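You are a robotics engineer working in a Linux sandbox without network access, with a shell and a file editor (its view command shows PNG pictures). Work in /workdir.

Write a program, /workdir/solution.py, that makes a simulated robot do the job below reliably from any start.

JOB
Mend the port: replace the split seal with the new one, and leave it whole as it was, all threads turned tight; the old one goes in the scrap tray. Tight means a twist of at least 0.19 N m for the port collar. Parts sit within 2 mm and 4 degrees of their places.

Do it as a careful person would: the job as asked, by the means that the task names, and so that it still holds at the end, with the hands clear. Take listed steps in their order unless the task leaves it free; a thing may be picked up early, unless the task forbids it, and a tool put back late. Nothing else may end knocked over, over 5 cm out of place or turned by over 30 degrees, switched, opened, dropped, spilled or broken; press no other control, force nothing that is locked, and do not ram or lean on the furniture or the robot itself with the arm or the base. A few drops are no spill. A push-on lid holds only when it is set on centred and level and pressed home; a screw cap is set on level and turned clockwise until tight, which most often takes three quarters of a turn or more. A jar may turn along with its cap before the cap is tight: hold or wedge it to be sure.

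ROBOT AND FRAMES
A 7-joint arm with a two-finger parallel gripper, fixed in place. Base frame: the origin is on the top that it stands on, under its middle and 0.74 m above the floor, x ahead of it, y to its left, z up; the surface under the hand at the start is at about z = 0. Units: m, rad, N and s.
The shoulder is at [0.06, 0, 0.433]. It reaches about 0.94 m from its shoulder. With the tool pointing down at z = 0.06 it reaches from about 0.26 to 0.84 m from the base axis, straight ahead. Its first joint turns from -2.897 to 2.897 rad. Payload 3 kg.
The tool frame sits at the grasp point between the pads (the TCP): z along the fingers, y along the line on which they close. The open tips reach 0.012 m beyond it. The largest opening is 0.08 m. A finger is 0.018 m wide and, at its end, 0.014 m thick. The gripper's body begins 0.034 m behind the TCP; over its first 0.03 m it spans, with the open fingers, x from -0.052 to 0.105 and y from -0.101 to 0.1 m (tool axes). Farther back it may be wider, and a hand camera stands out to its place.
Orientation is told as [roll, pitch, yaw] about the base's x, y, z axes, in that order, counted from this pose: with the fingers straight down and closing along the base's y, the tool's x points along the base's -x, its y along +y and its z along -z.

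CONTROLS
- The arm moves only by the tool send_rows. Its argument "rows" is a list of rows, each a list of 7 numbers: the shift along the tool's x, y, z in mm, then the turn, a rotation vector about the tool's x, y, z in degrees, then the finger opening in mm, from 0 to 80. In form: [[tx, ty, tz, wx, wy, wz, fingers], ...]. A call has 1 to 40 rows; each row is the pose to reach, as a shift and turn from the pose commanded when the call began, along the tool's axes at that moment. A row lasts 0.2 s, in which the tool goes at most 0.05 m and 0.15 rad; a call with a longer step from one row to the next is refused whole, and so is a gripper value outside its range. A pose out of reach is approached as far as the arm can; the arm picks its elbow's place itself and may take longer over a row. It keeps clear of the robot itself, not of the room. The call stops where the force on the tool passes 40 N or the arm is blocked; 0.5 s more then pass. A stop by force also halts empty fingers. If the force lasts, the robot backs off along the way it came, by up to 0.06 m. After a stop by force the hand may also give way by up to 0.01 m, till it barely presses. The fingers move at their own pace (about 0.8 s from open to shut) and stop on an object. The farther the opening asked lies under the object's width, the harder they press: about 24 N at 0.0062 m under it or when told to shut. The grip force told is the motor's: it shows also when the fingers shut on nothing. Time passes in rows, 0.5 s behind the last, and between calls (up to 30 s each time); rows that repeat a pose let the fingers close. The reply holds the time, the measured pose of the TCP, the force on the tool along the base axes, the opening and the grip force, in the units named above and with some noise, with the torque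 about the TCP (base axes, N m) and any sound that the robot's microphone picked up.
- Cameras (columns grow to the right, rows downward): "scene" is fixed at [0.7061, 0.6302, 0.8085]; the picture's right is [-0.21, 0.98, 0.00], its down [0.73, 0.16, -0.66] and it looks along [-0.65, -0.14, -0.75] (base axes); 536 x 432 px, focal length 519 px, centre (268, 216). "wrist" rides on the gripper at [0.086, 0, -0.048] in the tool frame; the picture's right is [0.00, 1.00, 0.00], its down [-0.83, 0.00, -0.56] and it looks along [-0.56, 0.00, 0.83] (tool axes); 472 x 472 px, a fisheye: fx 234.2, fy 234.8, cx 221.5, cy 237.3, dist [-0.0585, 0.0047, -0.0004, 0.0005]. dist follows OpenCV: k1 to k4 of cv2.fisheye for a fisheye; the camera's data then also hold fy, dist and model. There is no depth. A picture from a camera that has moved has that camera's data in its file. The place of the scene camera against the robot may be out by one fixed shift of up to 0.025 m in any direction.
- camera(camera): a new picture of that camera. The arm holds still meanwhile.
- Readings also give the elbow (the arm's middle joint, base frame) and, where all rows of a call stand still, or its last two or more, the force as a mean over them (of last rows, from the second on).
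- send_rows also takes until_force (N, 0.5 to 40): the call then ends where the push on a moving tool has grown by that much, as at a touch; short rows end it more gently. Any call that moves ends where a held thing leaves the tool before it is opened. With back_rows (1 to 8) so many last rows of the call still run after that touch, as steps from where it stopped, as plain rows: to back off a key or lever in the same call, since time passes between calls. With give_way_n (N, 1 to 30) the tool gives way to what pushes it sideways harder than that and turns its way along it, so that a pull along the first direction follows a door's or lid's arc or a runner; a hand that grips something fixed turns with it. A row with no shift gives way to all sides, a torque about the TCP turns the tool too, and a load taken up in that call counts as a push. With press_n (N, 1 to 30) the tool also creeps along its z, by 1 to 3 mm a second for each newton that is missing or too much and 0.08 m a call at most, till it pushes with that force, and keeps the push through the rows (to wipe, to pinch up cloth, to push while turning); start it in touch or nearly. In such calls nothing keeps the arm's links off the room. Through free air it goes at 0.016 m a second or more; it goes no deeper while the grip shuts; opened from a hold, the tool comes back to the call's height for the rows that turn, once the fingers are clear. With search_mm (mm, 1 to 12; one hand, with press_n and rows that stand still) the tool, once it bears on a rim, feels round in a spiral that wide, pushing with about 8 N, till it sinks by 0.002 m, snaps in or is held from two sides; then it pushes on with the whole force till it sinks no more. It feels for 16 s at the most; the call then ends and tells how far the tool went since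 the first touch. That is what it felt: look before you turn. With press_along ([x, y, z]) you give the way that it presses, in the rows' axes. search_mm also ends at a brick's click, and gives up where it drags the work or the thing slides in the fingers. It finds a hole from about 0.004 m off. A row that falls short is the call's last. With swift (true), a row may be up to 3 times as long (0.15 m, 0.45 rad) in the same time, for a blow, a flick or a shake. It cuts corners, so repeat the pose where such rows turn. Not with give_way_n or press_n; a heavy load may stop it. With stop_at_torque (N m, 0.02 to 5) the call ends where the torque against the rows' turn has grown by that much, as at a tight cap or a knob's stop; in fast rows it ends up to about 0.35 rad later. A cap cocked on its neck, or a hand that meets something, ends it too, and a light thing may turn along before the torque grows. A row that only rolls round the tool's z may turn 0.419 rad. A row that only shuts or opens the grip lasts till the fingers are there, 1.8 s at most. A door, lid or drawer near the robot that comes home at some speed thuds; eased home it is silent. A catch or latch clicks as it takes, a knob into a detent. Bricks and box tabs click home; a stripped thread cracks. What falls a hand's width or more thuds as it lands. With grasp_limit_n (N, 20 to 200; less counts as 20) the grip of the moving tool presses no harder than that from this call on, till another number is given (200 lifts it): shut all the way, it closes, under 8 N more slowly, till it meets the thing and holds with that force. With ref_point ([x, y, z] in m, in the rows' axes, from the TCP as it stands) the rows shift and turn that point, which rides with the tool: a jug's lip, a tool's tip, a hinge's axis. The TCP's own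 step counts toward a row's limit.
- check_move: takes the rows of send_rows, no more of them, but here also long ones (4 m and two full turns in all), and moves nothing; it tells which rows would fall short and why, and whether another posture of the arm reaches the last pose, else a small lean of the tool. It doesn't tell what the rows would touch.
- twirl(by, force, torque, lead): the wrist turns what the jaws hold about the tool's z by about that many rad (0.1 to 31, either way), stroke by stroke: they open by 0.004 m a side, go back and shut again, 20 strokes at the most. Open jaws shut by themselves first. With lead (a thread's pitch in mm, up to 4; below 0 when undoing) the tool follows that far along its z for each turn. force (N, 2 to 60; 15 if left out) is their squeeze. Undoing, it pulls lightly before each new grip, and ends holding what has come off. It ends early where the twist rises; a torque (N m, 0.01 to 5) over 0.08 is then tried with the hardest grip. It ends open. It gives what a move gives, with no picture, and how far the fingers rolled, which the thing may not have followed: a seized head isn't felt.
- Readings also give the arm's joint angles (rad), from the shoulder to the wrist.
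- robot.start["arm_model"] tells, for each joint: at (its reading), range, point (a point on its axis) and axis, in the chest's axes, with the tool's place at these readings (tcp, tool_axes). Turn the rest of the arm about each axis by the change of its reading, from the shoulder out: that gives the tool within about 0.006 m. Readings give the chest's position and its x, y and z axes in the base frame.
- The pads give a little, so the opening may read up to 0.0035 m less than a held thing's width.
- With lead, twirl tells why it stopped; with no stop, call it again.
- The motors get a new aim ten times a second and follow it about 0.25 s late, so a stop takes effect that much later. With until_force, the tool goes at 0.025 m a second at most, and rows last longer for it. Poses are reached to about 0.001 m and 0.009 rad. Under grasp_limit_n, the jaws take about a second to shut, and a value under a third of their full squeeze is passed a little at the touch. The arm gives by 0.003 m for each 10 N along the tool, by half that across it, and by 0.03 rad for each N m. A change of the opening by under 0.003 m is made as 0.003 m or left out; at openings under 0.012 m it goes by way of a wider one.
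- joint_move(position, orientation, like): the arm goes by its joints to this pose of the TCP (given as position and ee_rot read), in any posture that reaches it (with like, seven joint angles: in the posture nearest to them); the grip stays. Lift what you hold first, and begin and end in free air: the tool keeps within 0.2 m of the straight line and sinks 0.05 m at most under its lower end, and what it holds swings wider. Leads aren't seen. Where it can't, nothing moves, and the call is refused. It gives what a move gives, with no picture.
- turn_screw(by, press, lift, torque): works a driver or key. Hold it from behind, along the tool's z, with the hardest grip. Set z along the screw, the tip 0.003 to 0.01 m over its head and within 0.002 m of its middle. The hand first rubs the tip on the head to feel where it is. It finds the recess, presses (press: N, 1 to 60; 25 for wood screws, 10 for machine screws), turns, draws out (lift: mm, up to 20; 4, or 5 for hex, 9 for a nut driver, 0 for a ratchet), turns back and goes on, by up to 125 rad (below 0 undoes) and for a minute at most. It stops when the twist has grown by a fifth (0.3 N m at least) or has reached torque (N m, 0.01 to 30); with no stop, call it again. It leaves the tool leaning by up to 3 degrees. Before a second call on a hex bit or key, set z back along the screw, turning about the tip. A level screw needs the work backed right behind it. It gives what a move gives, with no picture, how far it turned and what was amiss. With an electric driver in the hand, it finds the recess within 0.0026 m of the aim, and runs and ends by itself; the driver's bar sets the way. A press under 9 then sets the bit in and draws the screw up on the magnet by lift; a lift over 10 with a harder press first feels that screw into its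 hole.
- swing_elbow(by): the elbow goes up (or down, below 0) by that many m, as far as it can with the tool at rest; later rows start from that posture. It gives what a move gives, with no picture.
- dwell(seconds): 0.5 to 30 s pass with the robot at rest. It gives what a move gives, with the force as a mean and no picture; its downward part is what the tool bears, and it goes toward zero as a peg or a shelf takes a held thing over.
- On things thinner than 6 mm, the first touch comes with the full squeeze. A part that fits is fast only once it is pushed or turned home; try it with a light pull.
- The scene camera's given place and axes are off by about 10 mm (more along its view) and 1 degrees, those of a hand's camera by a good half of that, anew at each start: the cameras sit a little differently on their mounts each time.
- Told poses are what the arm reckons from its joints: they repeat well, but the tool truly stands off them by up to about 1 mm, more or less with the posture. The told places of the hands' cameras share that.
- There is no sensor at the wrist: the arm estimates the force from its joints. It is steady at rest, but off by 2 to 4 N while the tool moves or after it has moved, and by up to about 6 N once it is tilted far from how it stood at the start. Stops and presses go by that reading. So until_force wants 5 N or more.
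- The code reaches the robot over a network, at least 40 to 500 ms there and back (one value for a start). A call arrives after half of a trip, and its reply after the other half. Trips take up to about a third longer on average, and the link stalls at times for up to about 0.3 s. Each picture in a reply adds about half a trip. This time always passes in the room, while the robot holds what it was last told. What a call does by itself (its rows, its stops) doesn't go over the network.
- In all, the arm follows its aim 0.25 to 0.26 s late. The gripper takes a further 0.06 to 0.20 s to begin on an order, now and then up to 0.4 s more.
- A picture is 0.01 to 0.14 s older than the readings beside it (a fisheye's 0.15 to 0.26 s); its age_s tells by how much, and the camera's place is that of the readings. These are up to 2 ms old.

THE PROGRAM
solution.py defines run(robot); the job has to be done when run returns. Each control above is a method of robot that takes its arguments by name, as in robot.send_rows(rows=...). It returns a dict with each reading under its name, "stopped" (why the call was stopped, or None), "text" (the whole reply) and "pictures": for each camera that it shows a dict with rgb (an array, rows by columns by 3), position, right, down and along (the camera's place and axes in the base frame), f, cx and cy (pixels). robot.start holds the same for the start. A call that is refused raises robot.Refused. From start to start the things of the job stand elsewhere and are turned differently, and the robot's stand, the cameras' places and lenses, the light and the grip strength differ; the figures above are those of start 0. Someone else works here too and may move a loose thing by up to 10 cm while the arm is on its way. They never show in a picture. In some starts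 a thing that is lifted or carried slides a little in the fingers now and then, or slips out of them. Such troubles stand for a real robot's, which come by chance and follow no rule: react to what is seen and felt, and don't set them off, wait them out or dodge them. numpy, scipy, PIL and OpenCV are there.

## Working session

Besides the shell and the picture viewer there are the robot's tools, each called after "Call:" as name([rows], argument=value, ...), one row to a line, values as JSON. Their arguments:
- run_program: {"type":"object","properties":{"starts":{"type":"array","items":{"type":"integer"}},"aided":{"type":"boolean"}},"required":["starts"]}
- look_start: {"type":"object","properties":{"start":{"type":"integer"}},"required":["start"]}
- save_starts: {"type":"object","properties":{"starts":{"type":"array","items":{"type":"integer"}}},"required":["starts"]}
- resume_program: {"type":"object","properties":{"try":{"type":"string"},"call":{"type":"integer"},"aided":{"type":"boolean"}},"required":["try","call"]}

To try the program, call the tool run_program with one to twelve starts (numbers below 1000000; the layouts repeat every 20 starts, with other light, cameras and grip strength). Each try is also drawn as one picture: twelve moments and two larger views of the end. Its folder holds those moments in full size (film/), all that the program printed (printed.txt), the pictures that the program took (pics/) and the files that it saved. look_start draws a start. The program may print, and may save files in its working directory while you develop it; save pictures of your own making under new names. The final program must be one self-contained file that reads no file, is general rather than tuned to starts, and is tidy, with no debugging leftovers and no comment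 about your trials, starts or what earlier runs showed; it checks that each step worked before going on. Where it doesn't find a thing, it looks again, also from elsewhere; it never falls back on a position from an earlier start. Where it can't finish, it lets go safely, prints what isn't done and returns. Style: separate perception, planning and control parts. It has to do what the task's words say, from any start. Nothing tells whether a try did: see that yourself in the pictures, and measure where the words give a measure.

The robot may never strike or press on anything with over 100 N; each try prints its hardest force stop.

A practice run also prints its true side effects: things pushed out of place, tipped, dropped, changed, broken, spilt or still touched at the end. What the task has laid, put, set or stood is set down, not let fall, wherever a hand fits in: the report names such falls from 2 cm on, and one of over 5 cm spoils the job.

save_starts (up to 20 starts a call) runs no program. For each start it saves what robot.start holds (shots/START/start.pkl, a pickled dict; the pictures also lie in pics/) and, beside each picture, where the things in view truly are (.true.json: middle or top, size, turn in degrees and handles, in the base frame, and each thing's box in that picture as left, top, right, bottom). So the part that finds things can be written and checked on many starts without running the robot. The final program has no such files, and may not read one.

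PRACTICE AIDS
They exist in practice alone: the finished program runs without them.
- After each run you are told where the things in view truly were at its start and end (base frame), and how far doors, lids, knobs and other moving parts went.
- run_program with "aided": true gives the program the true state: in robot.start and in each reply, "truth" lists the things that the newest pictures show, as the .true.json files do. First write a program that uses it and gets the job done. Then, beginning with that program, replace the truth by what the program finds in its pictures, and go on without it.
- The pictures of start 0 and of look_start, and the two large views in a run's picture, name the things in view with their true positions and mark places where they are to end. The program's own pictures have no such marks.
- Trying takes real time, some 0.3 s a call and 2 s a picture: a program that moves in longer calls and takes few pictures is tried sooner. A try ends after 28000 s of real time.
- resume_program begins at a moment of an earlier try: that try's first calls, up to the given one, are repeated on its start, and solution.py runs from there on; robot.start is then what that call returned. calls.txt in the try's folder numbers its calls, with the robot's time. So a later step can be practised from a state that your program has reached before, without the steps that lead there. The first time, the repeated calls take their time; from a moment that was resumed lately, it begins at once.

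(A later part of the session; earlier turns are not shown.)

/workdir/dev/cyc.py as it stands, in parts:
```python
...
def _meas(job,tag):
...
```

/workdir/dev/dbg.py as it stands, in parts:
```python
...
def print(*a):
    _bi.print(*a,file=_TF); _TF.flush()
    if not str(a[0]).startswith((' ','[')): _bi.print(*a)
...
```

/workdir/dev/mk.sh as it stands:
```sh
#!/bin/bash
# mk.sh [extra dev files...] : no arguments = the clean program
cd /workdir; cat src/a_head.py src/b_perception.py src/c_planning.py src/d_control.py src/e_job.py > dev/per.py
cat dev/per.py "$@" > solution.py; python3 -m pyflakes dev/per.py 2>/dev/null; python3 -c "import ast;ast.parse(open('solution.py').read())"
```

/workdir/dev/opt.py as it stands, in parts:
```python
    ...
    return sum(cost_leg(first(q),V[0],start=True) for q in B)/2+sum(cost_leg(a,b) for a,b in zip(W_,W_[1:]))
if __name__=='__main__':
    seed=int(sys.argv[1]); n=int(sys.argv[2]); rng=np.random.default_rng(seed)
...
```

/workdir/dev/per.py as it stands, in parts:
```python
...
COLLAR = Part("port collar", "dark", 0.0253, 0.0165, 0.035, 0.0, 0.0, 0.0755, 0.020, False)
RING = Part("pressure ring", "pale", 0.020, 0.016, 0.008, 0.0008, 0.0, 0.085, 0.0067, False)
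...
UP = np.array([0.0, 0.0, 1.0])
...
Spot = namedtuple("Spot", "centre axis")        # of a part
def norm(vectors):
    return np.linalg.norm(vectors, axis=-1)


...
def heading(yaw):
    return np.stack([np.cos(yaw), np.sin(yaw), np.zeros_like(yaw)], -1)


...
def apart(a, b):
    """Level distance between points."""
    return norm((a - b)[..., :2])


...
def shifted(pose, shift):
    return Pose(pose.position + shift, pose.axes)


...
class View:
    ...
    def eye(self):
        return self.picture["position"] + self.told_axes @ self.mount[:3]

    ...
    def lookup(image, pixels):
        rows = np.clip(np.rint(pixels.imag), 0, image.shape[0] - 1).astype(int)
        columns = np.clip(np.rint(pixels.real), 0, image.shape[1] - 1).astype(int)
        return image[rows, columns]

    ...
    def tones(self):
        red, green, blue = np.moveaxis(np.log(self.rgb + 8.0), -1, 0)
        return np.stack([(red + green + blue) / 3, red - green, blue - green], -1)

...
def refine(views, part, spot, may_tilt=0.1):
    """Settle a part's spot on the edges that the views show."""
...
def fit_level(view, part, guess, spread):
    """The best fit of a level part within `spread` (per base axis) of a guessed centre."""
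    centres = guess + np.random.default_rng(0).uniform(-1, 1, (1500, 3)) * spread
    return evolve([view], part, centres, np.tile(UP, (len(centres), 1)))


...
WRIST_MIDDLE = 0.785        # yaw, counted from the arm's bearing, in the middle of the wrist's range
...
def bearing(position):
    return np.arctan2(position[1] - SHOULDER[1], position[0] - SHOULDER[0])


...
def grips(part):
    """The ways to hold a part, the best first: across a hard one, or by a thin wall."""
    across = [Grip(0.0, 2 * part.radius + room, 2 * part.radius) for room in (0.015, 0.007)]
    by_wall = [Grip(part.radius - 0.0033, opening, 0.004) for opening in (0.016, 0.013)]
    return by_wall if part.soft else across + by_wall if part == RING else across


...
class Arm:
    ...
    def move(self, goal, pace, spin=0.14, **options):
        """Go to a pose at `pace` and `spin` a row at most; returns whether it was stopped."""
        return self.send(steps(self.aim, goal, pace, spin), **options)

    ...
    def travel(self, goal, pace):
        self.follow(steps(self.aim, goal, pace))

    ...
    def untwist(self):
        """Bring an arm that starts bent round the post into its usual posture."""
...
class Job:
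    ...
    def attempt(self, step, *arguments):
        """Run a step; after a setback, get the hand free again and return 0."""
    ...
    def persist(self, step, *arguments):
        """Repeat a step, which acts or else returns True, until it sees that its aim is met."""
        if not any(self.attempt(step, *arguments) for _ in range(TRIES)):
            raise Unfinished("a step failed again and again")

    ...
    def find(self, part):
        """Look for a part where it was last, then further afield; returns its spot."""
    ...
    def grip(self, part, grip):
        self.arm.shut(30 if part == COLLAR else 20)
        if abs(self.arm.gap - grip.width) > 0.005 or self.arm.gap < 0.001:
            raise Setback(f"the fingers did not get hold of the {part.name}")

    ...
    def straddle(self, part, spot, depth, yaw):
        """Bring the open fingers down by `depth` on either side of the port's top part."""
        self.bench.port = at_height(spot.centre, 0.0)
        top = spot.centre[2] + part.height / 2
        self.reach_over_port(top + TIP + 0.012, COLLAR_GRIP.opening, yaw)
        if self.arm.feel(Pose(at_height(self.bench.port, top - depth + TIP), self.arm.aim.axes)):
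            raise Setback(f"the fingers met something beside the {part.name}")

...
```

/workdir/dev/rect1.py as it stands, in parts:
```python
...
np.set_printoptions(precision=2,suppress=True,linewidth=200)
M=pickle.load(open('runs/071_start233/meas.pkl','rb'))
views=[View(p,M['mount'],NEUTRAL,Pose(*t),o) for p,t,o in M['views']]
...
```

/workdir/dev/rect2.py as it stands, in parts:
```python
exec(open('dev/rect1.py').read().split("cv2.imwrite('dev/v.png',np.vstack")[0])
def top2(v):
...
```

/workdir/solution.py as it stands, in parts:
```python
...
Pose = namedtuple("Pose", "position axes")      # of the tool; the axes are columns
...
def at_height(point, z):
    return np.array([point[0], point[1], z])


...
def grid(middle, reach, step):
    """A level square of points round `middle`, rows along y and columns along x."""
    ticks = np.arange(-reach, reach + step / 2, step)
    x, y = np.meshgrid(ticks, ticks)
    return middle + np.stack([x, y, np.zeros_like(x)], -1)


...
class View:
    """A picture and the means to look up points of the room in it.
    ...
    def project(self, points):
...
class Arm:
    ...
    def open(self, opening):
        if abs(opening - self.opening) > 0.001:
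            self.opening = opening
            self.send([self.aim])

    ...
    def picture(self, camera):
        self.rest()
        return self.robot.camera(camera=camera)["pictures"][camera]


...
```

Call:
run_program(starts=[233,206,71,80,86,236,237,238,239,242], aided=true)

```text
start 233: the program ran to its end; ended at 2248 s after 1626 calls; force stops 0; side effects: none; picture: runs/072_start233/film.png
truly, at the start (base frame, m): new seal middle [0.328, 0.164, 0.012], turned -7.0 degrees; port window middle [0.42, 0.24, 0.076], turned 0.0 degrees; silver pressure ring middle [0.42, 0.24, 0.085], turned 0.0 degrees; port collar middle [0.42, 0.24, 0.076], turned 0.0 degrees; split seal middle [0.42, 0.24, 0.068], turned 0.0 degrees; scrap tray top [0.62, 0.215, 0.012], turned 0.0 degrees; teal dive housing middle [0.42, 0.24, 0.039], turned 0.0 degrees; scrap tray middle [0.62, 0.215, 0.019], turned 0.0 degrees; housing repair board middle [0.42, 0.245, 0.008], turned 0.0 degrees
truly, at the end (base frame, m): new seal middle [0.42, 0.241, 0.068], turned 113.0 degrees; port window middle [0.42, 0.241, 0.076], turned -165.0 degrees; silver pressure ring middle [0.419, 0.241, 0.085], turned -145.0 degrees; port collar middle [0.42, 0.24, 0.076], turned -167.0 degrees; split seal middle [0.62, 0.216, 0.016], turned 119.0 degrees; scrap tray top [0.62, 0.215, 0.012], turned 0.0 degrees; teal dive housing middle [0.42, 0.24, 0.039], turned -1.0 degrees; housing repair board middle [0.42, 0.245, 0.008], turned 0.0 degrees; scrap tray middle [0.62, 0.215, 0.019], turned 0.0 degrees; housing port leaflet middle [0.403, 0.507, 0.133], turned -2.0 degrees
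Trying again: the part slipped out of the fingers.
Trying again: the port collar has slid in the fingers.
The port is mended.
setbacks 2

start 206: the program ran to its end; ended at 1895 s after 1323 calls; force stops 0; side effects: none; picture: runs/072_start206/film.png
truly, at the start (base frame, m): new seal middle [0.321, 0.263, 0.012], turned -12.0 degrees; port window middle [0.52, 0.24, 0.076], turned 0.0 degrees; silver pressure ring middle [0.52, 0.24, 0.085], turned 0.0 degrees; port collar middle [0.52, 0.24, 0.076], turned 0.0 degrees; scrap tray top [0.72, 0.215, 0.012], turned 0.0 degrees
truly, at the end (base frame, m): new seal middle [0.52, 0.241, 0.068], turned -171.0 degrees; port window middle [0.52, 0.241, 0.076], turned 179.0 degrees; silver pressure ring middle [0.52, 0.241, 0.085], turned -28.0 degrees; port collar middle [0.52, 0.241, 0.076], turned -141.0 degrees; split seal middle [0.721, 0.215, 0.016], turned 120.0 degrees; scrap tray top [0.72, 0.215, 0.012], turned 0.0 degrees; teal dive housing middle [0.52, 0.241, 0.039], turned -1.0 degrees; housing repair board middle [0.52, 0.246, 0.008], turned 0.0 degrees; scrap tray middle [0.72, 0.215, 0.019], turned 0.0 degrees; housing port leaflet middle [0.5, 0.517, 0.133], turned -4.0 degrees
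Trying again: the part slipped out of the fingers.
The port is mended.
setbacks 1

start 71: the program ran to its end; ended at 2064 s after 1393 calls; force stops 0; side effects: none; picture: runs/072_start71/film.png
truly, at the start (base frame, m): new seal middle [0.022, 0.354, 0.012], turned 18.0 degrees; port window middle [0.163, 0.573, 0.076], turned 45.0 degrees; silver pressure ring middle [0.163, 0.573, 0.085], turned 45.0 degrees; port collar middle [0.163, 0.573, 0.076], turned 45.0 degrees; scrap tray top [0.322, 0.697, 0.012], turned 45.0 degrees; teal dive housing middle [0.163, 0.573, 0.039], turned 45.0 degrees; housing repair board middle [0.159, 0.576, 0.008], turned 45.0 degrees; housing port leaflet middle [-0.024, 0.745, 0.133], turned 43.0 degrees
truly, at the end (base frame, m): port window middle [0.163, 0.573, 0.076], turned -150.0 degrees; silver pressure ring middle [0.163, 0.573, 0.085], turned 72.0 degrees; port collar middle [0.163, 0.573, 0.076], turned -92.0 degrees; split seal middle [0.322, 0.698, 0.016], turned -146.0 degrees; scrap tray top [0.322, 0.697, 0.012], turned 45.0 degrees; teal dive housing middle [0.163, 0.573, 0.039], turned 44.0 degrees; housing repair board middle [0.159, 0.577, 0.008], turned 45.0 degrees; housing port leaflet middle [-0.024, 0.745, 0.133], turned 43.0 degrees; scrap tray middle [0.322, 0.697, 0.019], turned 45.0 degrees
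Trying again: the part slipped out of the fingers.
Trying again: the port collar has slid in the fingers.
The port is mended.
setbacks 2

start 80: the program ran to its end; ended at 2148 s after 1362 calls; force stops 0; side effects: none; picture: runs/072_start80/film.png
truly, at the start (base frame, m): new seal middle [0.069, 0.367, 0.012], turned -167.0 degrees; port window middle [0.163, 0.573, 0.076], turned 45.0 degrees; silver pressure ring middle [0.163, 0.573, 0.085], turned 45.0 degrees; port collar middle [0.163, 0.573, 0.076], turned 45.0 degrees; split seal middle [0.163, 0.573, 0.068], turned 45.0 degrees; scrap tray top [0.214, 0.469, 0.012], turned 157.0 degrees; scrap tray middle [0.214, 0.469, 0.019], turned 157.0 degrees; teal dive housing middle [0.163, 0.573, 0.039], turned 45.0 degrees; housing repair board middle [0.159, 0.576, 0.008], turned 45.0 degrees
truly, at the end (base frame, m): new seal middle [0.163, 0.574, 0.068], turned -19.0 degrees; port window middle [0.163, 0.575, 0.076], turned -152.0 degrees; silver pressure ring middle [0.163, 0.575, 0.085], turned -151.0 degrees; port collar middle [0.163, 0.574, 0.076], turned 55.0 degrees; split seal middle [0.214, 0.47, 0.016], turned 64.0 degrees; scrap tray top [0.214, 0.469, 0.012], turned 157.0 degrees; teal dive housing middle [0.163, 0.574, 0.039], turned 44.0 degrees; housing repair board middle [0.159, 0.577, 0.008], turned 45.0 degrees; scrap tray middle [0.214, 0.469, 0.019], turned 157.0 degrees; housing port leaflet middle [0.002, 0.816, 0.133], turned 46.0 degrees
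The port is mended.
setbacks 0

start 86: the program ran to its end; ended at 2362 s after 1735 calls; force stops 0; side effects: none; picture: runs/072_start86/film.png
truly, at the start (base frame, m): new seal middle [0.321, 0.263, 0.012], turned -12.0 degrees; port window middle [0.52, 0.24, 0.076], turned 0.0 degrees; silver pressure ring middle [0.52, 0.24, 0.085], turned 0.0 degrees; port collar middle [0.52, 0.24, 0.076], turned 0.0 degrees; scrap tray top [0.72, 0.215, 0.012], turned 0.0 degrees; teal dive housing middle [0.52, 0.24, 0.039], turned 0.0 degrees; housing repair board middle [0.52, 0.245, 0.008], turned 0.0 degrees
truly, at the end (base frame, m): new seal middle [0.521, 0.241, 0.068], turned 124.0 degrees; port window middle [0.521, 0.241, 0.076], turned 180.0 degrees; silver pressure ring middle [0.522, 0.24, 0.085], turned -165.0 degrees; port collar middle [0.521, 0.24, 0.076], turned -139.0 degrees; split seal middle [0.721, 0.216, 0.016], turned 138.0 degrees; scrap tray top [0.72, 0.215, 0.012], turned 0.0 degrees; teal dive housing middle [0.521, 0.24, 0.039], turned -1.0 degrees; housing repair board middle [0.521, 0.245, 0.008], turned 0.0 degrees; scrap tray middle [0.72, 0.215, 0.019], turned 0.0 degrees; housing port leaflet middle [0.5, 0.516, 0.133], turned -4.0 degrees
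The port is mended.
setbacks 0

start 236: the program ran to its end; ended at 2001 s after 1462 calls; force stops 0; side effects: none; picture: runs/072_start236/film.png
truly, at the start (base frame, m): new seal middle [0.295, -0.361, 0.012], turned -108.0 degrees; port window middle [0.29, -0.52, 0.076], turned -90.0 degrees; silver pressure ring middle [0.29, -0.52, 0.085], turned -90.0 degrees; port collar middle [0.29, -0.52, 0.076], turned -90.0 degrees; split seal middle [0.29, -0.52, 0.068], turned -90.0 degrees; scrap tray top [0.265, -0.72, 0.012], turned -90.0 degrees; housing port leaflet middle [0.573, -0.554, 0.133], turned -90.0 degrees; teal dive housing middle [0.29, -0.52, 0.039], turned -90.0 degrees
truly, at the end (base frame, m): port window middle [0.29, -0.519, 0.076], turned 88.0 degrees; silver pressure ring middle [0.29, -0.519, 0.085], turned 92.0 degrees; port collar middle [0.29, -0.52, 0.076], turned 34.0 degrees; split seal middle [0.266, -0.72, 0.016], turned 45.0 degrees; scrap tray top [0.265, -0.72, 0.012], turned -90.0 degrees; teal dive housing middle [0.29, -0.52, 0.039], turned -91.0 degrees; housing repair board middle [0.295, -0.52, 0.008], turned -90.0 degrees; scrap tray middle [0.265, -0.72, 0.019], turned -90.0 degrees; housing port leaflet middle [0.573, -0.554, 0.133], turned -90.0 degrees
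The port is mended.
setbacks 0

start 237: the program ran to its end; ended at 1732 s after 1216 calls; force stops 0; side effects: none; picture: runs/072_start237/film.png
truly, at the start (base frame, m): new seal middle [0.083, 0.39, 0.012], turned 71.0 degrees; port window middle [0.163, 0.573, 0.076], turned 45.0 degrees; silver pressure ring middle [0.163, 0.573, 0.085], turned 45.0 degrees; port collar middle [0.163, 0.573, 0.076], turned 45.0 degrees; split seal middle [0.163, 0.573, 0.068], turned 45.0 degrees; scrap tray top [0.322, 0.697, 0.012], turned 45.0 degrees; teal dive housing middle [0.163, 0.573, 0.039], turned 45.0 degrees; housing repair board middle [0.159, 0.576, 0.008], turned 45.0 degrees; scrap tray middle [0.322, 0.697, 0.019], turned 45.0 degrees
truly, at the end (base frame, m): new seal middle [0.162, 0.573, 0.068], turned -140.0 degrees; port window middle [0.162, 0.572, 0.076], turned -152.0 degrees; silver pressure ring middle [0.162, 0.572, 0.085], turned 60.0 degrees; port collar middle [0.162, 0.573, 0.076], turned -102.0 degrees; split seal middle [0.321, 0.697, 0.016], turned -153.0 degrees; scrap tray top [0.322, 0.697, 0.012], turned 45.0 degrees; teal dive housing middle [0.162, 0.573, 0.039], turned 44.0 degrees; housing repair board middle [0.159, 0.576, 0.008], turned 45.0 degrees; scrap tray middle [0.322, 0.697, 0.019], turned 45.0 degrees; housing port leaflet middle [0.001, 0.785, 0.133], turned 47.0 degrees
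The port is mended.
setbacks 0

start 238: the program ran to its end; ended at 1909 s after 1290 calls; force stops 0; side effects: none; picture: runs/072_start238/film.png
truly, at the start (base frame, m): new seal middle [0.058, 0.349, 0.012], turned -165.0 degrees; port window middle [0.127, 0.467, 0.076], turned 45.0 degrees; silver pressure ring middle [0.127, 0.467, 0.085], turned 45.0 degrees; port collar middle [0.127, 0.467, 0.076], turned 45.0 degrees; scrap tray top [0.286, 0.59, 0.012], turned 45.0 degrees; teal dive housing middle [0.127, 0.467, 0.039], turned 45.0 degrees; housing repair board middle [0.124, 0.47, 0.008], turned 45.0 degrees; housing port leaflet middle [-0.03, 0.676, 0.133], turned 48.0 degrees; scrap tray middle [0.286, 0.59, 0.019], turned 45.0 degrees
truly, at the end (base frame, m): new seal middle [0.126, 0.467, 0.068], turned -171.0 degrees; port window middle [0.126, 0.466, 0.077], turned -123.0 degrees; silver pressure ring middle [0.126, 0.466, 0.085], turned -30.0 degrees; port collar middle [0.127, 0.466, 0.076], turned -16.0 degrees; split seal middle [0.286, 0.591, 0.016], turned 43.0 degrees; scrap tray top [0.286, 0.591, 0.012], turned 45.0 degrees; teal dive housing middle [0.127, 0.466, 0.039], turned 44.0 degrees; housing repair board middle [0.123, 0.47, 0.008], turned 45.0 degrees; scrap tray middle [0.286, 0.591, 0.019], turned 45.0 degrees; housing port leaflet middle [-0.03, 0.676, 0.133], turned 48.0 degrees
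The port is mended.
setbacks 0

start 239: the program ran to its end; ended at 1967 s after 1331 calls; force stops 0; side effects: none; picture: runs/072_start239/film.png
truly, at the start (base frame, m): new seal middle [0.28, 0.229, 0.012], turned -4.0 degrees; port window middle [0.42, 0.24, 0.076], turned 0.0 degrees; silver pressure ring middle [0.42, 0.24, 0.085], turned 0.0 degrees; port collar middle [0.42, 0.24, 0.076], turned 0.0 degrees; scrap tray top [0.375, 0.132, 0.012], turned -178.0 degrees; housing port leaflet middle [0.397, 0.512, 0.133], turned -4.0 degrees; teal dive housing middle [0.42, 0.24, 0.039], turned 0.0 degrees; housing repair board middle [0.42, 0.245, 0.008], turned 0.0 degrees
truly, at the end (base frame, m): port window middle [0.419, 0.24, 0.076], turned -163.0 degrees; silver pressure ring middle [0.419, 0.24, 0.085], turned -62.0 degrees; port collar middle [0.419, 0.24, 0.076], turned 10.0 degrees; split seal middle [0.375, 0.133, 0.016], turned -30.0 degrees; scrap tray top [0.375, 0.132, 0.012], turned -178.0 degrees; teal dive housing middle [0.419, 0.24, 0.039], turned -1.0 degrees; housing repair board middle [0.42, 0.245, 0.008], turned 0.0 degrees; scrap tray middle [0.375, 0.132, 0.019], turned -178.0 degrees; housing port leaflet middle [0.397, 0.512, 0.133], turned -4.0 degrees
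The port is mended.
setbacks 0

start 242: the program ran to its end; ended at 2026 s after 1255 calls; force stops 0; side effects: none; picture: runs/072_start242/film.png
truly, at the start (base frame, m): new seal middle [0.377, 0.199, 0.004], turned 25.0 degrees; port window middle [0.403, -0.007, 0.076], turned -135.0 degrees; silver pressure ring middle [0.403, -0.007, 0.085], turned -135.0 degrees; port collar middle [0.403, -0.007, 0.076], turned -135.0 degrees; scrap tray top [0.244, -0.131, 0.012], turned -135.0 degrees; housing port leaflet middle [0.591, -0.195, 0.133], turned -133.0 degrees; teal dive housing middle [0.403, -0.007, 0.039], turned -135.0 degrees; scrap tray middle [0.244, -0.131, 0.019], turned -135.0 degrees; housing repair board middle [0.407, -0.011, 0.008], turned -135.0 degrees
truly, at the end (base frame, m): new seal middle [0.403, -0.007, 0.068], turned 158.0 degrees; port window middle [0.404, -0.008, 0.076], turned 30.0 degrees; silver pressure ring middle [0.403, -0.008, 0.085], turned 77.0 degrees; port collar middle [0.403, -0.007, 0.076], turned -157.0 degrees; split seal middle [0.257, -0.13, 0.016], turned -57.0 degrees; scrap tray top [0.244, -0.131, 0.012], turned -135.0 degrees; teal dive housing middle [0.403, -0.007, 0.039], turned -136.0 degrees; housing repair board middle [0.407, -0.011, 0.008], turned -135.0 degrees; scrap tray middle [0.244, -0.131, 0.019], turned -135.0 degrees; housing port leaflet middle [0.591, -0.195, 0.133], turned -133.0 degrees
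The port is mended.
setbacks 0
```

```bash
cd /workdir && dev/mk.sh && cmp solution.py dev/final_v6.py && echo clean && cat > dev/cyc_show.py <<'E'
# cyc_show.py RUN... : rectified measuring pictures, one row per cycle (lined, set, tight, off)
import pickle,glob,numpy as np,cv2,sys
sys.path.insert(0,'dev'); from per import *
def load(d):
    M=pickle.load(open(d+'/meas.pkl','rb'))
    for m in M: m['view']=View(m['pic'],m['mount'],m['grey'],Pose(*m['tool']),m['gap'])
    return M
def rect(v,c,reach=0.0275,step=0.00025):
    z=v.project(grid(at_height(c,0.089),reach,step))[::-1]
    im=cv2.remap(v.picture['rgb'][:,:,::-1].copy(),z.real.astype(np.float32),z.imag.astype(np.float32),cv2.INTER_CUBIC)
    return (255*(im/255)**0.6).astype(np.uint8)
if __name__=='__main__':
    rows=[]
    for a in sys.argv[1:]:
        M=load('runs/'+a); c=M[0]['port']; ims=[]
        for m in M[1:]:
            im=rect(m['view'],c); cv2.putText(im,m['tag'],(3,14),0,.5,(0,0,255),1); ims.append(im)
        ims+=[ims[0]*0]*(-len(ims)%8); rows+=[np.hstack(ims[i:i+8]) for i in range(0,len(ims),8)]
    cv2.imwrite('dev/v.png',np.vstack(rows))
E
python3 dev/cyc_show.py 072_start233 072_start80
```

```text
clean
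```

View /workdir/dev/v.png

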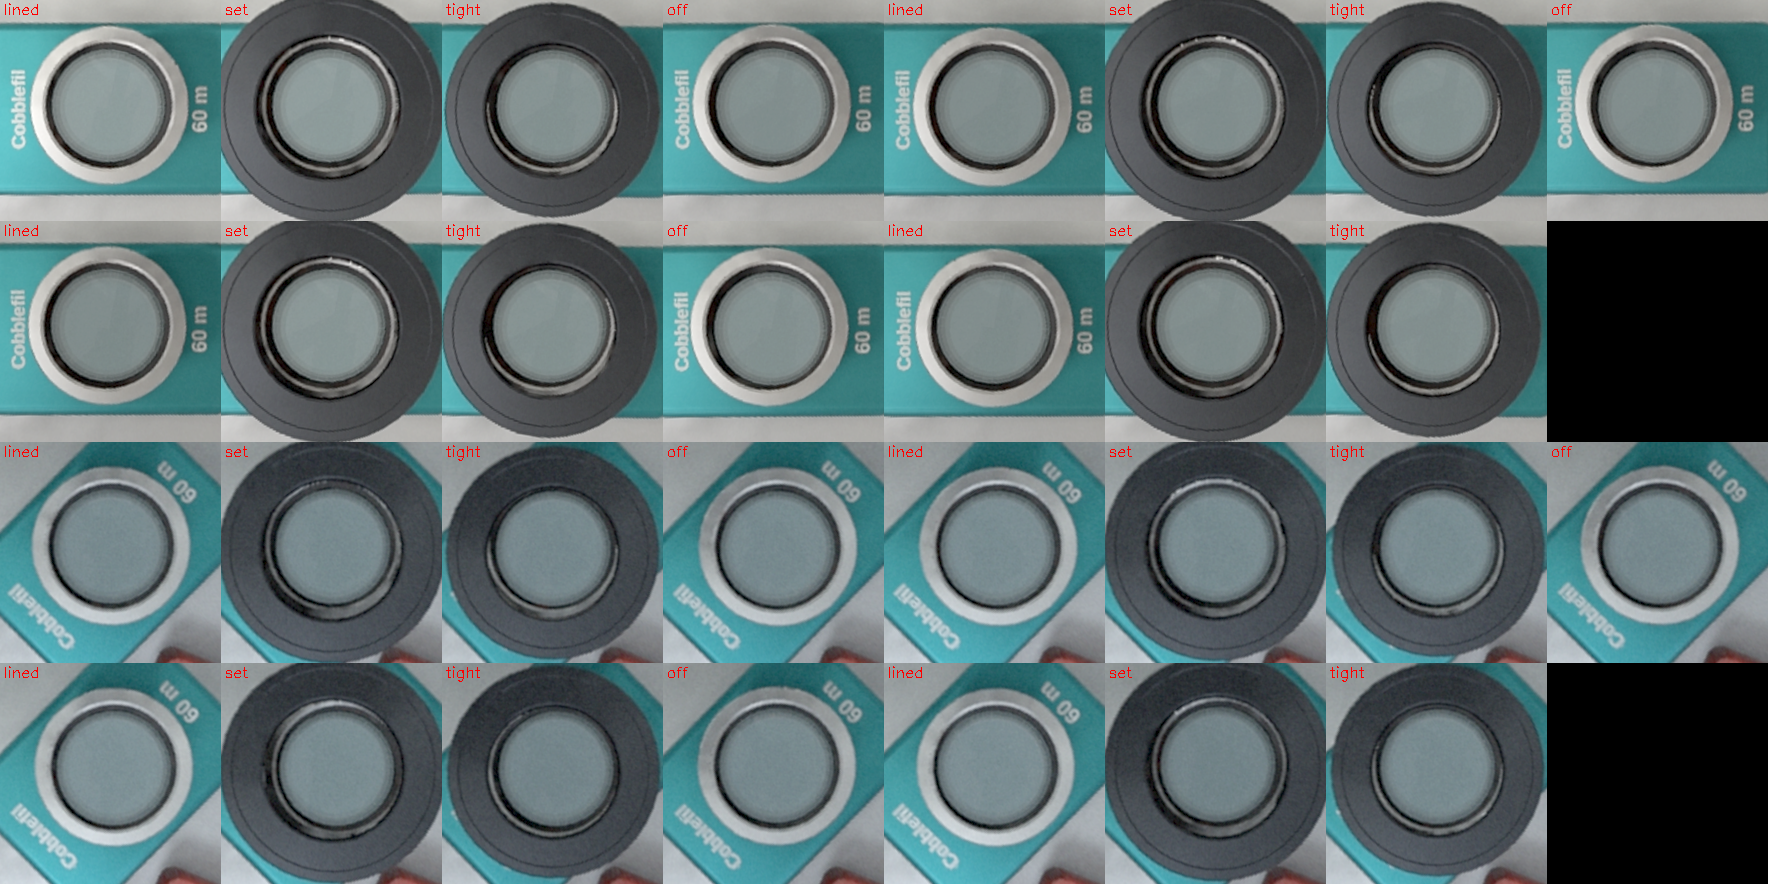

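```bash
cd /workdir && cat > dev/cyc_num.py <<'E'
# cyc_num.py GLOB : ring and collar offsets from the neck axis (housing tracked by image alignment)
import sys; sys.path.insert(0,'dev')
from cyc_show import *
np.set_printoptions(precision=1,suppress=True,linewidth=200,sign=' ',floatmode='fixed')
def plane(v,c):
    z=v.project(grid(at_height(c,0.052),0.06,0.0004))
    im=cv2.remap(v.tones[:,:,1].astype(np.float32),z.real.astype(np.float32),z.imag.astype(np.float32),cv2.INTER_LINEAR)
    return np.clip(-im,0,1.0), v.lookup(v.clear,z)
def housing(v,v0,c):
    a,ma=plane(v0,c); b,mb=plane(v,c); g=grid(np.zeros(3),0.06,0.0004)
    mask=cv2.erode((ma&mb&(norm(g)>0.044)).astype(np.uint8),np.ones((5,5)))
    W=np.eye(2,3,dtype=np.float32); _,W=cv2.findTransformECC(a,b,W,cv2.MOTION_EUCLIDEAN,(3,60,1e-6),mask,3)
    n=a.shape[0]//2; return np.r_[(W@(n,n,1)-n)*0.0004,0]
def inner(v,c):
    a=np.linspace(0,2*np.pi,180,endpoint=False); r=np.arange(-0.0006,0.00061,0.0001)
    best=[]
    offs=grid(np.zeros(3),0.003,0.0001).reshape(-1,3); L=v.tones[:,:,0].astype(np.float32)
    def at(p):
        z=v.project(p); return cv2.remap(L,z.real.astype(np.float32),z.imag.astype(np.float32),cv2.INTER_LINEAR)
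    o=at_height(c,0.089)+offs[:,None]
    s=np.maximum(at(o+0.0164*heading(a))-at(o+0.0156*heading(a)),0)
    vis=apart(o+0.016*heading(a),c)<0.0168
    return c+offs[(s*vis).sum(1).argmax()]
R={}
for d in sorted(glob.glob('runs/'+sys.argv[1])):
    M=load(d); v0=M[0]['view']; c0=refine([v0],COLLAR,Spot(at_height(M[0]['port'],COLLAR.seat),UP),0.0).spot.centre; line=d[5:].ljust(14)
    for m in M[1:]:
        v=m['view']; h=c0+housing(v,v0,c0); t=m['tag']
        if t in('lined','off'): r=fit_level(v,RING,at_height(h,RING.seat),(.004,.004,.001)).spot.centre; col=None
        else:
            col=fit_level(v,COLLAR,at_height(h,COLLAR.seat+.004*(t=='set')),(.004,.004,.002)).spot.centre; r=inner(v,col)
        o=(r-h)[:2]*1e3; R.setdefault(t,[]).append(o)
        if col is not None: R.setdefault(t+' collar',[]).append((col-h)[:2]*1e3)
        line+=('\n   ' if t=='lined' else '')+' %s %s'%(t,o)+('' if col is None else ' c%s'%((col-h)[:2]*1e3))
    if len(sys.argv)>2: print(line)
for t,o in R.items(): n=norm(np.array(o)); print(t.ljust(13),len(n),'rms %.2f'%np.sqrt((n**2).mean()),'top',np.sort(n)[::-1][:6])
E
python3 dev/cyc_num.py '072_*' v
```

```text
072_start206  
    lined [ 0.3  0.3] set [ 0.9  0.4] c[-0.1  0.1] tight [ 0.8  1.1] c[-0.0  0.0] off [ 0.8  1.2]
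    lined [ 0.4  0.1] set [ 0.5 -0.3] c[-0.0  0.1] tight [ 0.2  1.6] c[-0.0  0.0] off [ 0.2  1.4]
    lined [ 0.1  0.2] set [ 0.2 -0.2] c[-0.0  0.0] tight [-0.3  0.7] c[-0.0  0.0] off [-0.0  0.5]
    lined [ 0.1  0.3] set [ 0.7  0.1] c[ 0.0  0.1] tight [ 0.5  1.0] c[-0.0  0.0]
072_start233  
    lined [ 0.3  0.7] set [ 0.7  0.5] c[ 0.2 -0.1] tight [ 0.1  1.7] c[-0.0  0.0] off [-0.0  1.2]
    lined [ 0.2  0.5] set [ 0.2  0.6] c[ 0.1 -0.1] tight [ 0.3  1.5] c[-0.0  0.0] off [ 0.0  1.1]
    lined [ 0.0  0.7] set [ 0.6  0.5] c[ 0.2 -0.1] tight [-0.4  2.0] c[-0.0  0.0] off [-0.3  0.9]
    lined [ 0.3  0.6] set [ 0.7  0.4] c[ 0.2 -0.2] tight [-0.2  1.3] c[-0.0  0.0]
072_start236  
    lined [ 0.2 -0.5] set [-0.3 -0.8] c[-0.0  0.0] tight [ 0.2 -1.3] c[-0.0  0.0] off [ 0.2 -0.8]
    lined [ 0.1 -0.3] set [-0.4 -0.4] c[ 0.0  0.0] tight [ 1.4  0.2] c[-0.0  0.0] off [ 1.0  0.1]
    lined [ 0.2 -0.0] set [ 0.6 -0.3] c[ 0.0  0.0] tight [ 0.5  0.6] c[-0.0  0.0] off [ 0.8  0.7]
    lined [ 0.1 -0.1] set [-0.2 -0.1] c[ 0.1  0.0] tight [-0.3  1.5] c[ 0.0 -0.0]
072_start237  
    lined [-0.3  0.7] set [ 0.1  0.5] c[-0.0 -0.0] tight [-1.1  0.8] c[-0.0 -0.0] off [-1.2  1.0]
    lined [-0.5  0.7] set [-0.0  0.3] c[-0.0 -0.1] tight [-1.1  0.4] c[ 0.0 -0.1] off [ 0.2 -0.1]
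    lined [-0.4  0.2] set [-0.3 -0.2] c[-0.1 -0.0] tight [-1.5  0.3] c[-0.0 -0.0] off [-1.0  0.0]
    lined [-0.2  0.3] set [-0.5  0.1] c[-0.1 -0.0] tight [-0.5 -0.6] c[-0.0 -0.0]
072_start238  
    lined [-0.4  0.9] set [-0.2  0.6] c[-0.1  0.0] tight [-1.2  1.2] c[ 0.0 -0.1] off [-0.7  0.4]
    lined [-0.6  0.6] set [-0.5  0.6] c[-0.0  0.0] tight [-1.4  1.0] c[ 0.0 -0.0] off [ 0.0  0.3]
    lined [-0.7  0.5] set [-0.4  0.5] c[-0.0 -0.0] tight [-0.7 -0.3] c[ 0.0 -0.0] off [-0.3  0.1]
    lined [-0.7 -0.1] set [-1.3 -0.7] c[-0.0 -0.0] tight [-1.1 -0.8] c[ 0.0 -0.0]
072_start239  
    lined [ 0.0  0.6] set [ 0.5  1.6] c[-0.0 -0.0] tight [-0.6  1.2] c[-0.0 -0.0] off [ 0.2  0.9]
    lined [ 0.1  0.6] set [-0.0  0.5] c[-0.0  0.0] tight [ 0.2  1.3] c[-0.0 -0.0] off [-0.8  0.8]
    lined [-0.3  0.6] set [-1.6  1.1] c[-0.1  0.0] tight [-0.8  1.7] c[ 0.0  0.0] off [-0.8  0.6]
    lined [-0.4  0.3] set [-0.4  0.1] c[-0.0  0.0] tight [-0.8  0.0] c[-0.0  0.0]
072_start242  
    lined [ 0.4  0.7] set [ 0.2  1.0] c[-0.0  0.0] tight [ 0.5  1.3] c[ 0.0  0.0] off [ 0.4  1.2]
    lined [ 0.5  0.4] set [ 0.6  0.6] c[ 0.0  0.0] tight [ 0.5  0.6] c[ 0.0  0.0] off [ 0.7  0.2]
    lined [ 0.4  0.3] set [-0.1  0.1] c[ 0.0  0.0] tight [ 0.5 -0.6] c[-0.0  0.0] off [ 0.2 -0.6]
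    lined [ 0.2  0.1] set [ 0.1  0.1] c[-0.0 -0.0] tight [-0.0 -0.7] c[-0.0  0.1]
072_start71   
    lined [-0.1  0.2] set [ 0.7  0.3] c[-0.0  0.0] tight [ 0.8 -0.0] c[ 0.0 -0.0] off [ 0.5  0.1]
    lined [-0.0  0.1] set [ 0.7  0.3] c[ 0.0 -0.0] tight [ 1.0  1.1] c[ 0.0 -0.0] off [ 0.6  1.0]
    lined [-0.1  0.1] set [-0.1  0.5] c[-0.0 -0.0] tight [-0.3  0.9] c[ 0.0 -0.0] off [ 0.2  0.0]
    lined [ 0.1  0.3] set [ 1.4 -0.0] c[ 0.0 -0.0] tight [ 0.8 -0.0] c[ 0.0 -0.0]
072_start80   
    lined [ 0.4  0.9] set [ 0.6  1.6] c[ 0.0  0.0] tight [ 0.3  1.9] c[-0.0  0.0] off [ 0.9  0.7]
    lined [ 0.6  0.8] set [ 0.5  0.7] c[ 0.0  0.0] tight [-0.2  1.6] c[ 0.0 -0.0] off [ 0.0  0.9]
    lined [ 0.3  0.6] set [ 1.8  0.4] c[-0.0  0.0] tight [ 0.8  0.8] c[ 0.0 -0.0] off [ 0.3  1.0]
    lined [ 0.6  0.7] set [ 0.9  1.0] c[-0.0  0.0] tight [ 0.4  1.4] c[ 0.0  0.0]
072_start86   
    lined [-0.1  0.6] set [ 0.4  0.2] c[ 0.0 -0.0] tight [-0.1  0.8] c[-0.1 -0.0] off [ 0.3  1.0]
    lined [ 0.4  0.7] set [ 0.8  0.7] c[ 0.0  0.0] tight [ 0.9  1.0] c[-0.0 -0.0] off [ 0.9  1.4]
    lined [ 0.5  0.9] set [ 1.0  1.3] c[-0.0  0.0] tight [ 1.3  1.4] c[-0.0  0.0] off [ 1.0  1.3]
    lined [ 0.5  0.7] set [ 1.4  0.5] c[ 0.0  0.0] tight [ 1.7  0.5] c[-0.0  0.0]
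lined         40 rms 0.65 top [ 1.1  1.0  1.0  0.9  0.9  0.9]
set           40 rms 0.97 top [ 1.9  1.8  1.7  1.7  1.6  1.5]
set collar    40 rms 0.08 top [ 0.3  0.2  0.2  0.2  0.1  0.1]
tight         40 rms 1.36 top [ 2.1  1.9  1.9  1.9  1.8  1.7]
tight collar  40 rms 0.04 top [ 0.1  0.1  0.1  0.1  0.1  0.1]
off           30 rms 1.03 top [ 1.6  1.6  1.5  1.5  1.4  1.2]
```

```bash
cd /workdir && cat > dev/cyc_rad.py <<'E'
# radius at which the ring's bright top begins, and its outer radius, from pictures of the bare ring
import sys; sys.path.insert(0,'dev')
from cyc_show import *
for d in sorted(glob.glob('runs/072_*')):
    M=load(d); out=[]
    for m in M:
        if m['tag'] not in('lined','off'): continue
        v=m['view']; c=fit_level(v,RING,at_height(m['port'],RING.seat),(.004,.004,.0002)).spot.centre
        a=np.linspace(0,2*np.pi,180,endpoint=False); r=np.arange(0.013,0.023,0.00005)
        z=v.project(at_height(c,0.089)+r[:,None,None]*heading(a)[None])
        def at(I): return cv2.remap(I.astype(np.float32),z.real.astype(np.float32),z.imag.astype(np.float32),cv2.INTER_LINEAR)
        L=at(v.tones[:,:,0]); G=at(v.rgb.mean(2)); T=at(v.rgb[:,:,0]); k=slice(30,90)
        e=lambda P:np.median(r[k][np.gradient(cv2.GaussianBlur(P,(0,0),2),axis=0)[k].argmax(0)])*1e3
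        out.append((e(L),e(G),np.median(r[110:][np.gradient(cv2.GaussianBlur(T,(0,0),2),axis=0)[110:].argmin(0)])*1e3,c[2]*1e3))
    print(d[5:].ljust(14),'inner(log) %.2f inner(linear) %.2f outer %.2f z %.1f'%tuple(np.mean(out,0)))
E
python3 dev/cyc_rad.py
```

```text
072_start206   inner(log) 15.56 inner(linear) 15.75 outer 19.67 z 84.3
072_start233   inner(log) 15.60 inner(linear) 15.77 outer 19.69 z 84.6
072_start236   inner(log) 15.51 inner(linear) 15.71 outer 19.73 z 84.6
072_start237   inner(log) 15.55 inner(linear) 15.79 outer 19.69 z 84.4
072_start238   inner(log) 15.62 inner(linear) 15.85 outer 19.74 z 84.6
072_start239   inner(log) 15.60 inner(linear) 15.82 outer 19.63 z 84.0
072_start242   inner(log) 15.64 inner(linear) 16.07 outer 19.53 z 83.6
072_start71    inner(log) 15.49 inner(linear) 15.75 outer 19.68 z 84.3
072_start80    inner(log) 15.51 inner(linear) 15.73 outer 19.66 z 84.3
072_start86    inner(log) 15.55 inner(linear) 15.74 outer 19.65 z 84.2
```

```bash
cd /workdir && cat > dev/cap.py <<'E'


# ---- dev: ring set far off on purpose, to measure its play inside the collar ----
def _capjob(self):
    self.arm.untwist(); self.persist(self.get_bearings); arm,b=self.arm,self.bench
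    for k in range(3):
        self.persist(self.lay_aside,COLLAR)
        if k: _meas(self,'off')
        spot=self.find(RING); _LU(self,spot); port=b.port.copy()
        self.straddle(RING,Spot(at_height(port,RING.seat),UP),0.006,bearing(port)+WRIST_MIDDLE+(k-1)*1.1)
        way=at_height(arm.aim.axes[:,1],0.0)*(-1)**k
        self.grip(RING,grips(RING)[0]); arm.move(shifted(arm.aim,0.0008*UP),0.001); arm.move(shifted(arm.aim,0.0032*way),0.001); arm.move(shifted(arm.aim,-0.0008*UP),0.001)
        arm.open(0.06); arm.travel(shifted(arm.aim,0.03*UP),0.005)
        _meas(self,'lined'); b.port=port+0.0015*way
        for _ in range(4):
            if self.attempt(self.fit,COLLAR,RING): break
Job.run=_capjob
Job.tops_the_port=lambda s,p:True
E
sed 's/^_after(.get_bearings/_LU=Job.line_up\n&/' dev/cyc.py > dev/cyc2.py && dev/mk.sh dev/dbg.py dev/cyc2.py dev/cap.py
```

```text
(no output)
```

Call:
run_program(starts=[233,236,237,242], aided=true)

```text
start 233: the program ran to its end; ended at 1582 s after 1166 calls; force stops 0; side effects: none; picture: runs/073_start233/film.png
truly, at the start (base frame, m): new seal middle [0.328, 0.164, 0.012], turned -7.0 degrees; port window middle [0.42, 0.24, 0.076], turned 0.0 degrees; silver pressure ring middle [0.42, 0.24, 0.085], turned 0.0 degrees; port collar middle [0.42, 0.24, 0.076], turned 0.0 degrees; split seal middle [0.42, 0.24, 0.068], turned 0.0 degrees; scrap tray top [0.62, 0.215, 0.012], turned 0.0 degrees; teal dive housing middle [0.42, 0.24, 0.039], turned 0.0 degrees; scrap tray middle [0.62, 0.215, 0.019], turned 0.0 degrees; housing repair board middle [0.42, 0.245, 0.008], turned 0.0 degrees
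truly, at the end (base frame, m): new seal middle [0.328, 0.164, 0.012], turned -7.0 degrees; port window middle [0.42, 0.24, 0.076], turned -1.0 degrees; silver pressure ring middle [0.42, 0.24, 0.085], turned 0.0 degrees; port collar middle [0.42, 0.24, 0.076], turned 3.0 degrees; split seal middle [0.42, 0.24, 0.068], turned -1.0 degrees; scrap tray top [0.62, 0.215, 0.012], turned 0.0 degrees; teal dive housing middle [0.42, 0.24, 0.039], turned -1.0 degrees; housing repair board middle [0.42, 0.245, 0.008], turned 0.0 degrees; scrap tray middle [0.62, 0.215, 0.019], turned 0.0 degrees; housing port leaflet middle [0.403, 0.507, 0.133], turned -2.0 degrees
Trying again: the part slipped out of the fingers.
Trying again: the part slipped out of the fingers.
Not done: take the port apart; put the split seal in the scrap tray; fit the new seal, the window and the pressure ring; screw the collar on tight.
setbacks 2

start 236: the program ran to its end; ended at 1146 s after 775 calls; force stops 0; side effects: none; picture: runs/073_start236/film.png
truly, at the start (base frame, m): new seal middle [0.295, -0.361, 0.012], turned -108.0 degrees; port window middle [0.29, -0.52, 0.076], turned -90.0 degrees; silver pressure ring middle [0.29, -0.52, 0.085], turned -90.0 degrees; port collar middle [0.29, -0.52, 0.076], turned -90.0 degrees; split seal middle [0.29, -0.52, 0.068], turned -90.0 degrees; scrap tray top [0.265, -0.72, 0.012], turned -90.0 degrees; housing port leaflet middle [0.573, -0.554, 0.133], turned -90.0 degrees; teal dive housing middle [0.29, -0.52, 0.039], turned -90.0 degrees
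truly, at the end (base frame, m): new seal middle [0.295, -0.361, 0.012], turned -108.0 degrees; port window middle [0.289, -0.519, 0.076], turned -91.0 degrees; silver pressure ring middle [0.289, -0.519, 0.085], turned -93.0 degrees; port collar middle [0.29, -0.52, 0.076], turned -39.0 degrees; scrap tray top [0.265, -0.72, 0.012], turned -90.0 degrees; teal dive housing middle [0.29, -0.52, 0.039], turned -91.0 degrees; housing repair board middle [0.295, -0.52, 0.008], turned -90.0 degrees; scrap tray middle [0.265, -0.72, 0.019], turned -90.0 degrees; housing port leaflet middle [0.573, -0.554, 0.133], turned -90.0 degrees
Not done: take the port apart; put the split seal in the scrap tray; fit the new seal, the window and the pressure ring; screw the collar on tight.
setbacks 0

start 237: the program ran to its end; ended at 1140 s after 769 calls; force stops 0; side effects: none; picture: runs/073_start237/film.png
truly, at the start (base frame, m): new seal middle [0.083, 0.39, 0.012], turned 71.0 degrees; port window middle [0.163, 0.573, 0.076], turned 45.0 degrees; silver pressure ring middle [0.163, 0.573, 0.085], turned 45.0 degrees; port collar middle [0.163, 0.573, 0.076], turned 45.0 degrees; split seal middle [0.163, 0.573, 0.068], turned 45.0 degrees; scrap tray top [0.322, 0.697, 0.012], turned 45.0 degrees; teal dive housing middle [0.163, 0.573, 0.039], turned 45.0 degrees; housing repair board middle [0.159, 0.576, 0.008], turned 45.0 degrees; scrap tray middle [0.322, 0.697, 0.019], turned 45.0 degrees
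truly, at the end (base frame, m): new seal middle [0.083, 0.39, 0.012], turned 71.0 degrees; port window middle [0.163, 0.573, 0.076], turned 45.0 degrees; silver pressure ring middle [0.163, 0.573, 0.085], turned 36.0 degrees; port collar middle [0.162, 0.573, 0.076], turned 4.0 degrees; split seal middle [0.162, 0.573, 0.068], turned 44.0 degrees; scrap tray top [0.322, 0.696, 0.012], turned 45.0 degrees; teal dive housing middle [0.162, 0.573, 0.039], turned 44.0 degrees; housing repair board middle [0.159, 0.576, 0.008], turned 45.0 degrees; scrap tray middle [0.322, 0.696, 0.019], turned 45.0 degrees; housing port leaflet middle [0.001, 0.785, 0.133], turned 47.0 degrees
Not done: take the port apart; put the split seal in the scrap tray; fit the new seal, the window and the pressure ring; screw the collar on tight.
setbacks 0

start 242: the program ran to its end; ended at 1299 s after 790 calls; force stops 0; side effects: none; picture: runs/073_start242/film.png
truly, at the start (base frame, m): new seal middle [0.377, 0.199, 0.004], turned 25.0 degrees; port window middle [0.403, -0.007, 0.076], turned -135.0 degrees; silver pressure ring middle [0.403, -0.007, 0.085], turned -135.0 degrees; port collar middle [0.403, -0.007, 0.076], turned -135.0 degrees; scrap tray top [0.244, -0.131, 0.012], turned -135.0 degrees; housing port leaflet middle [0.591, -0.195, 0.133], turned -133.0 degrees; teal dive housing middle [0.403, -0.007, 0.039], turned -135.0 degrees; scrap tray middle [0.244, -0.131, 0.019], turned -135.0 degrees; housing repair board middle [0.407, -0.011, 0.008], turned -135.0 degrees
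truly, at the end (base frame, m): new seal middle [0.377, 0.199, 0.004], turned 25.0 degrees; port window middle [0.403, -0.007, 0.076], turned -136.0 degrees; silver pressure ring middle [0.402, -0.008, 0.085], turned -132.0 degrees; port collar middle [0.403, -0.007, 0.076], turned 121.0 degrees; scrap tray top [0.244, -0.131, 0.012], turned -135.0 degrees; teal dive housing middle [0.403, -0.007, 0.039], turned -136.0 degrees; housing repair board middle [0.407, -0.011, 0.008], turned -135.0 degrees; scrap tray middle [0.244, -0.131, 0.019], turned -135.0 degrees; housing port leaflet middle [0.591, -0.195, 0.133], turned -133.0 degrees
Not done: take the port apart; put the split seal in the scrap tray; fit the new seal, the window and the pressure ring; screw the collar on tight.
setbacks 0
```

```bash
cd /workdir && dev/mk.sh && cmp solution.py dev/final_v6.py && echo clean && python3 dev/cyc_num.py '073_*' v; python3 dev/cyc_show.py 073_start236 073_start237 073_start242
```

```text
clean
073_start233  
    lined [-0.2  1.2] set [ 0.8  0.3] c[ 0.2 -0.1] tight [ 0.1  1.6] c[-0.0  0.1] off [-0.1  1.2]
    lined [ 1.1  0.2] set [ 1.2 -0.1] c[-0.1 -0.1] tight [ 0.5  0.6] c[ 0.0  0.0] off [ 0.4  0.3]
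    lined [-0.9 -0.4] set [-0.6 -0.4] c[ 0.0  0.0] tight [-0.6 -0.5] c[ 0.0  0.0]
073_start236  
    lined [ 1.2  0.3] set [-0.3  0.2] c[ 0.0  0.0] tight [ 0.0  0.8] c[ 0.0  0.0] off [ 0.1  1.0]
    lined [-0.3 -0.2] set [-0.4  0.5] c[-0.0  0.0] tight [-0.9  0.9] c[ 0.0  0.0] off [-0.7  0.6]
    lined [-0.8  1.2] set [-0.9  1.7] c[ 0.0  0.0] tight [-1.2  1.0] c[ 0.0 -0.0]
073_start237  
    lined [-1.0  0.9] set [ 0.3 -0.0] c[-0.0 -0.0] tight [-0.6 -0.5] c[ 0.0  0.0] off [-0.7  0.2]
    lined [ 0.3  0.8] set [ 1.1  1.0] c[-0.0 -0.0] tight [ 0.7  1.6] c[-0.0 -0.0] off [ 0.4  0.9]
    lined [ 0.1 -0.6] set [ 0.8  0.8] c[ 0.0 -0.0] tight [ 1.1  0.8] c[ 0.0  0.0]
073_start242  
    lined [ 0.8  1.0] set [-0.4  0.2] c[-0.0  0.0] tight [-0.7  0.4] c[ 0.0  0.0] off [-0.4  0.0]
    lined [ 0.8 -0.7] set [-0.1 -0.2] c[-0.0 -0.0] tight [ 0.5 -0.6] c[-0.0 -0.0] off [ 0.6 -0.4]
    lined [-0.6 -0.1] set [-0.7  0.2] c[ 0.0  0.0] tight [-1.1 -0.5] c[ 0.0  0.0]
lined         12 rms 1.04 top [ 1.4  1.3  1.3  1.3  1.2  1.1]
set           12 rms 0.96 top [ 1.9  1.5  1.2  1.1  0.8  0.7]
set collar    12 rms 0.07 top [ 0.2  0.1  0.1  0.0  0.0  0.0]
tight         12 rms 1.17 top [ 1.7  1.6  1.5  1.4  1.3  1.2]
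tight collar  12 rms 0.03 top [ 0.1  0.1  0.0  0.0  0.0  0.0]
off           8 rms 0.87 top [ 1.3  1.0  1.0  1.0  0.8  0.7]
```

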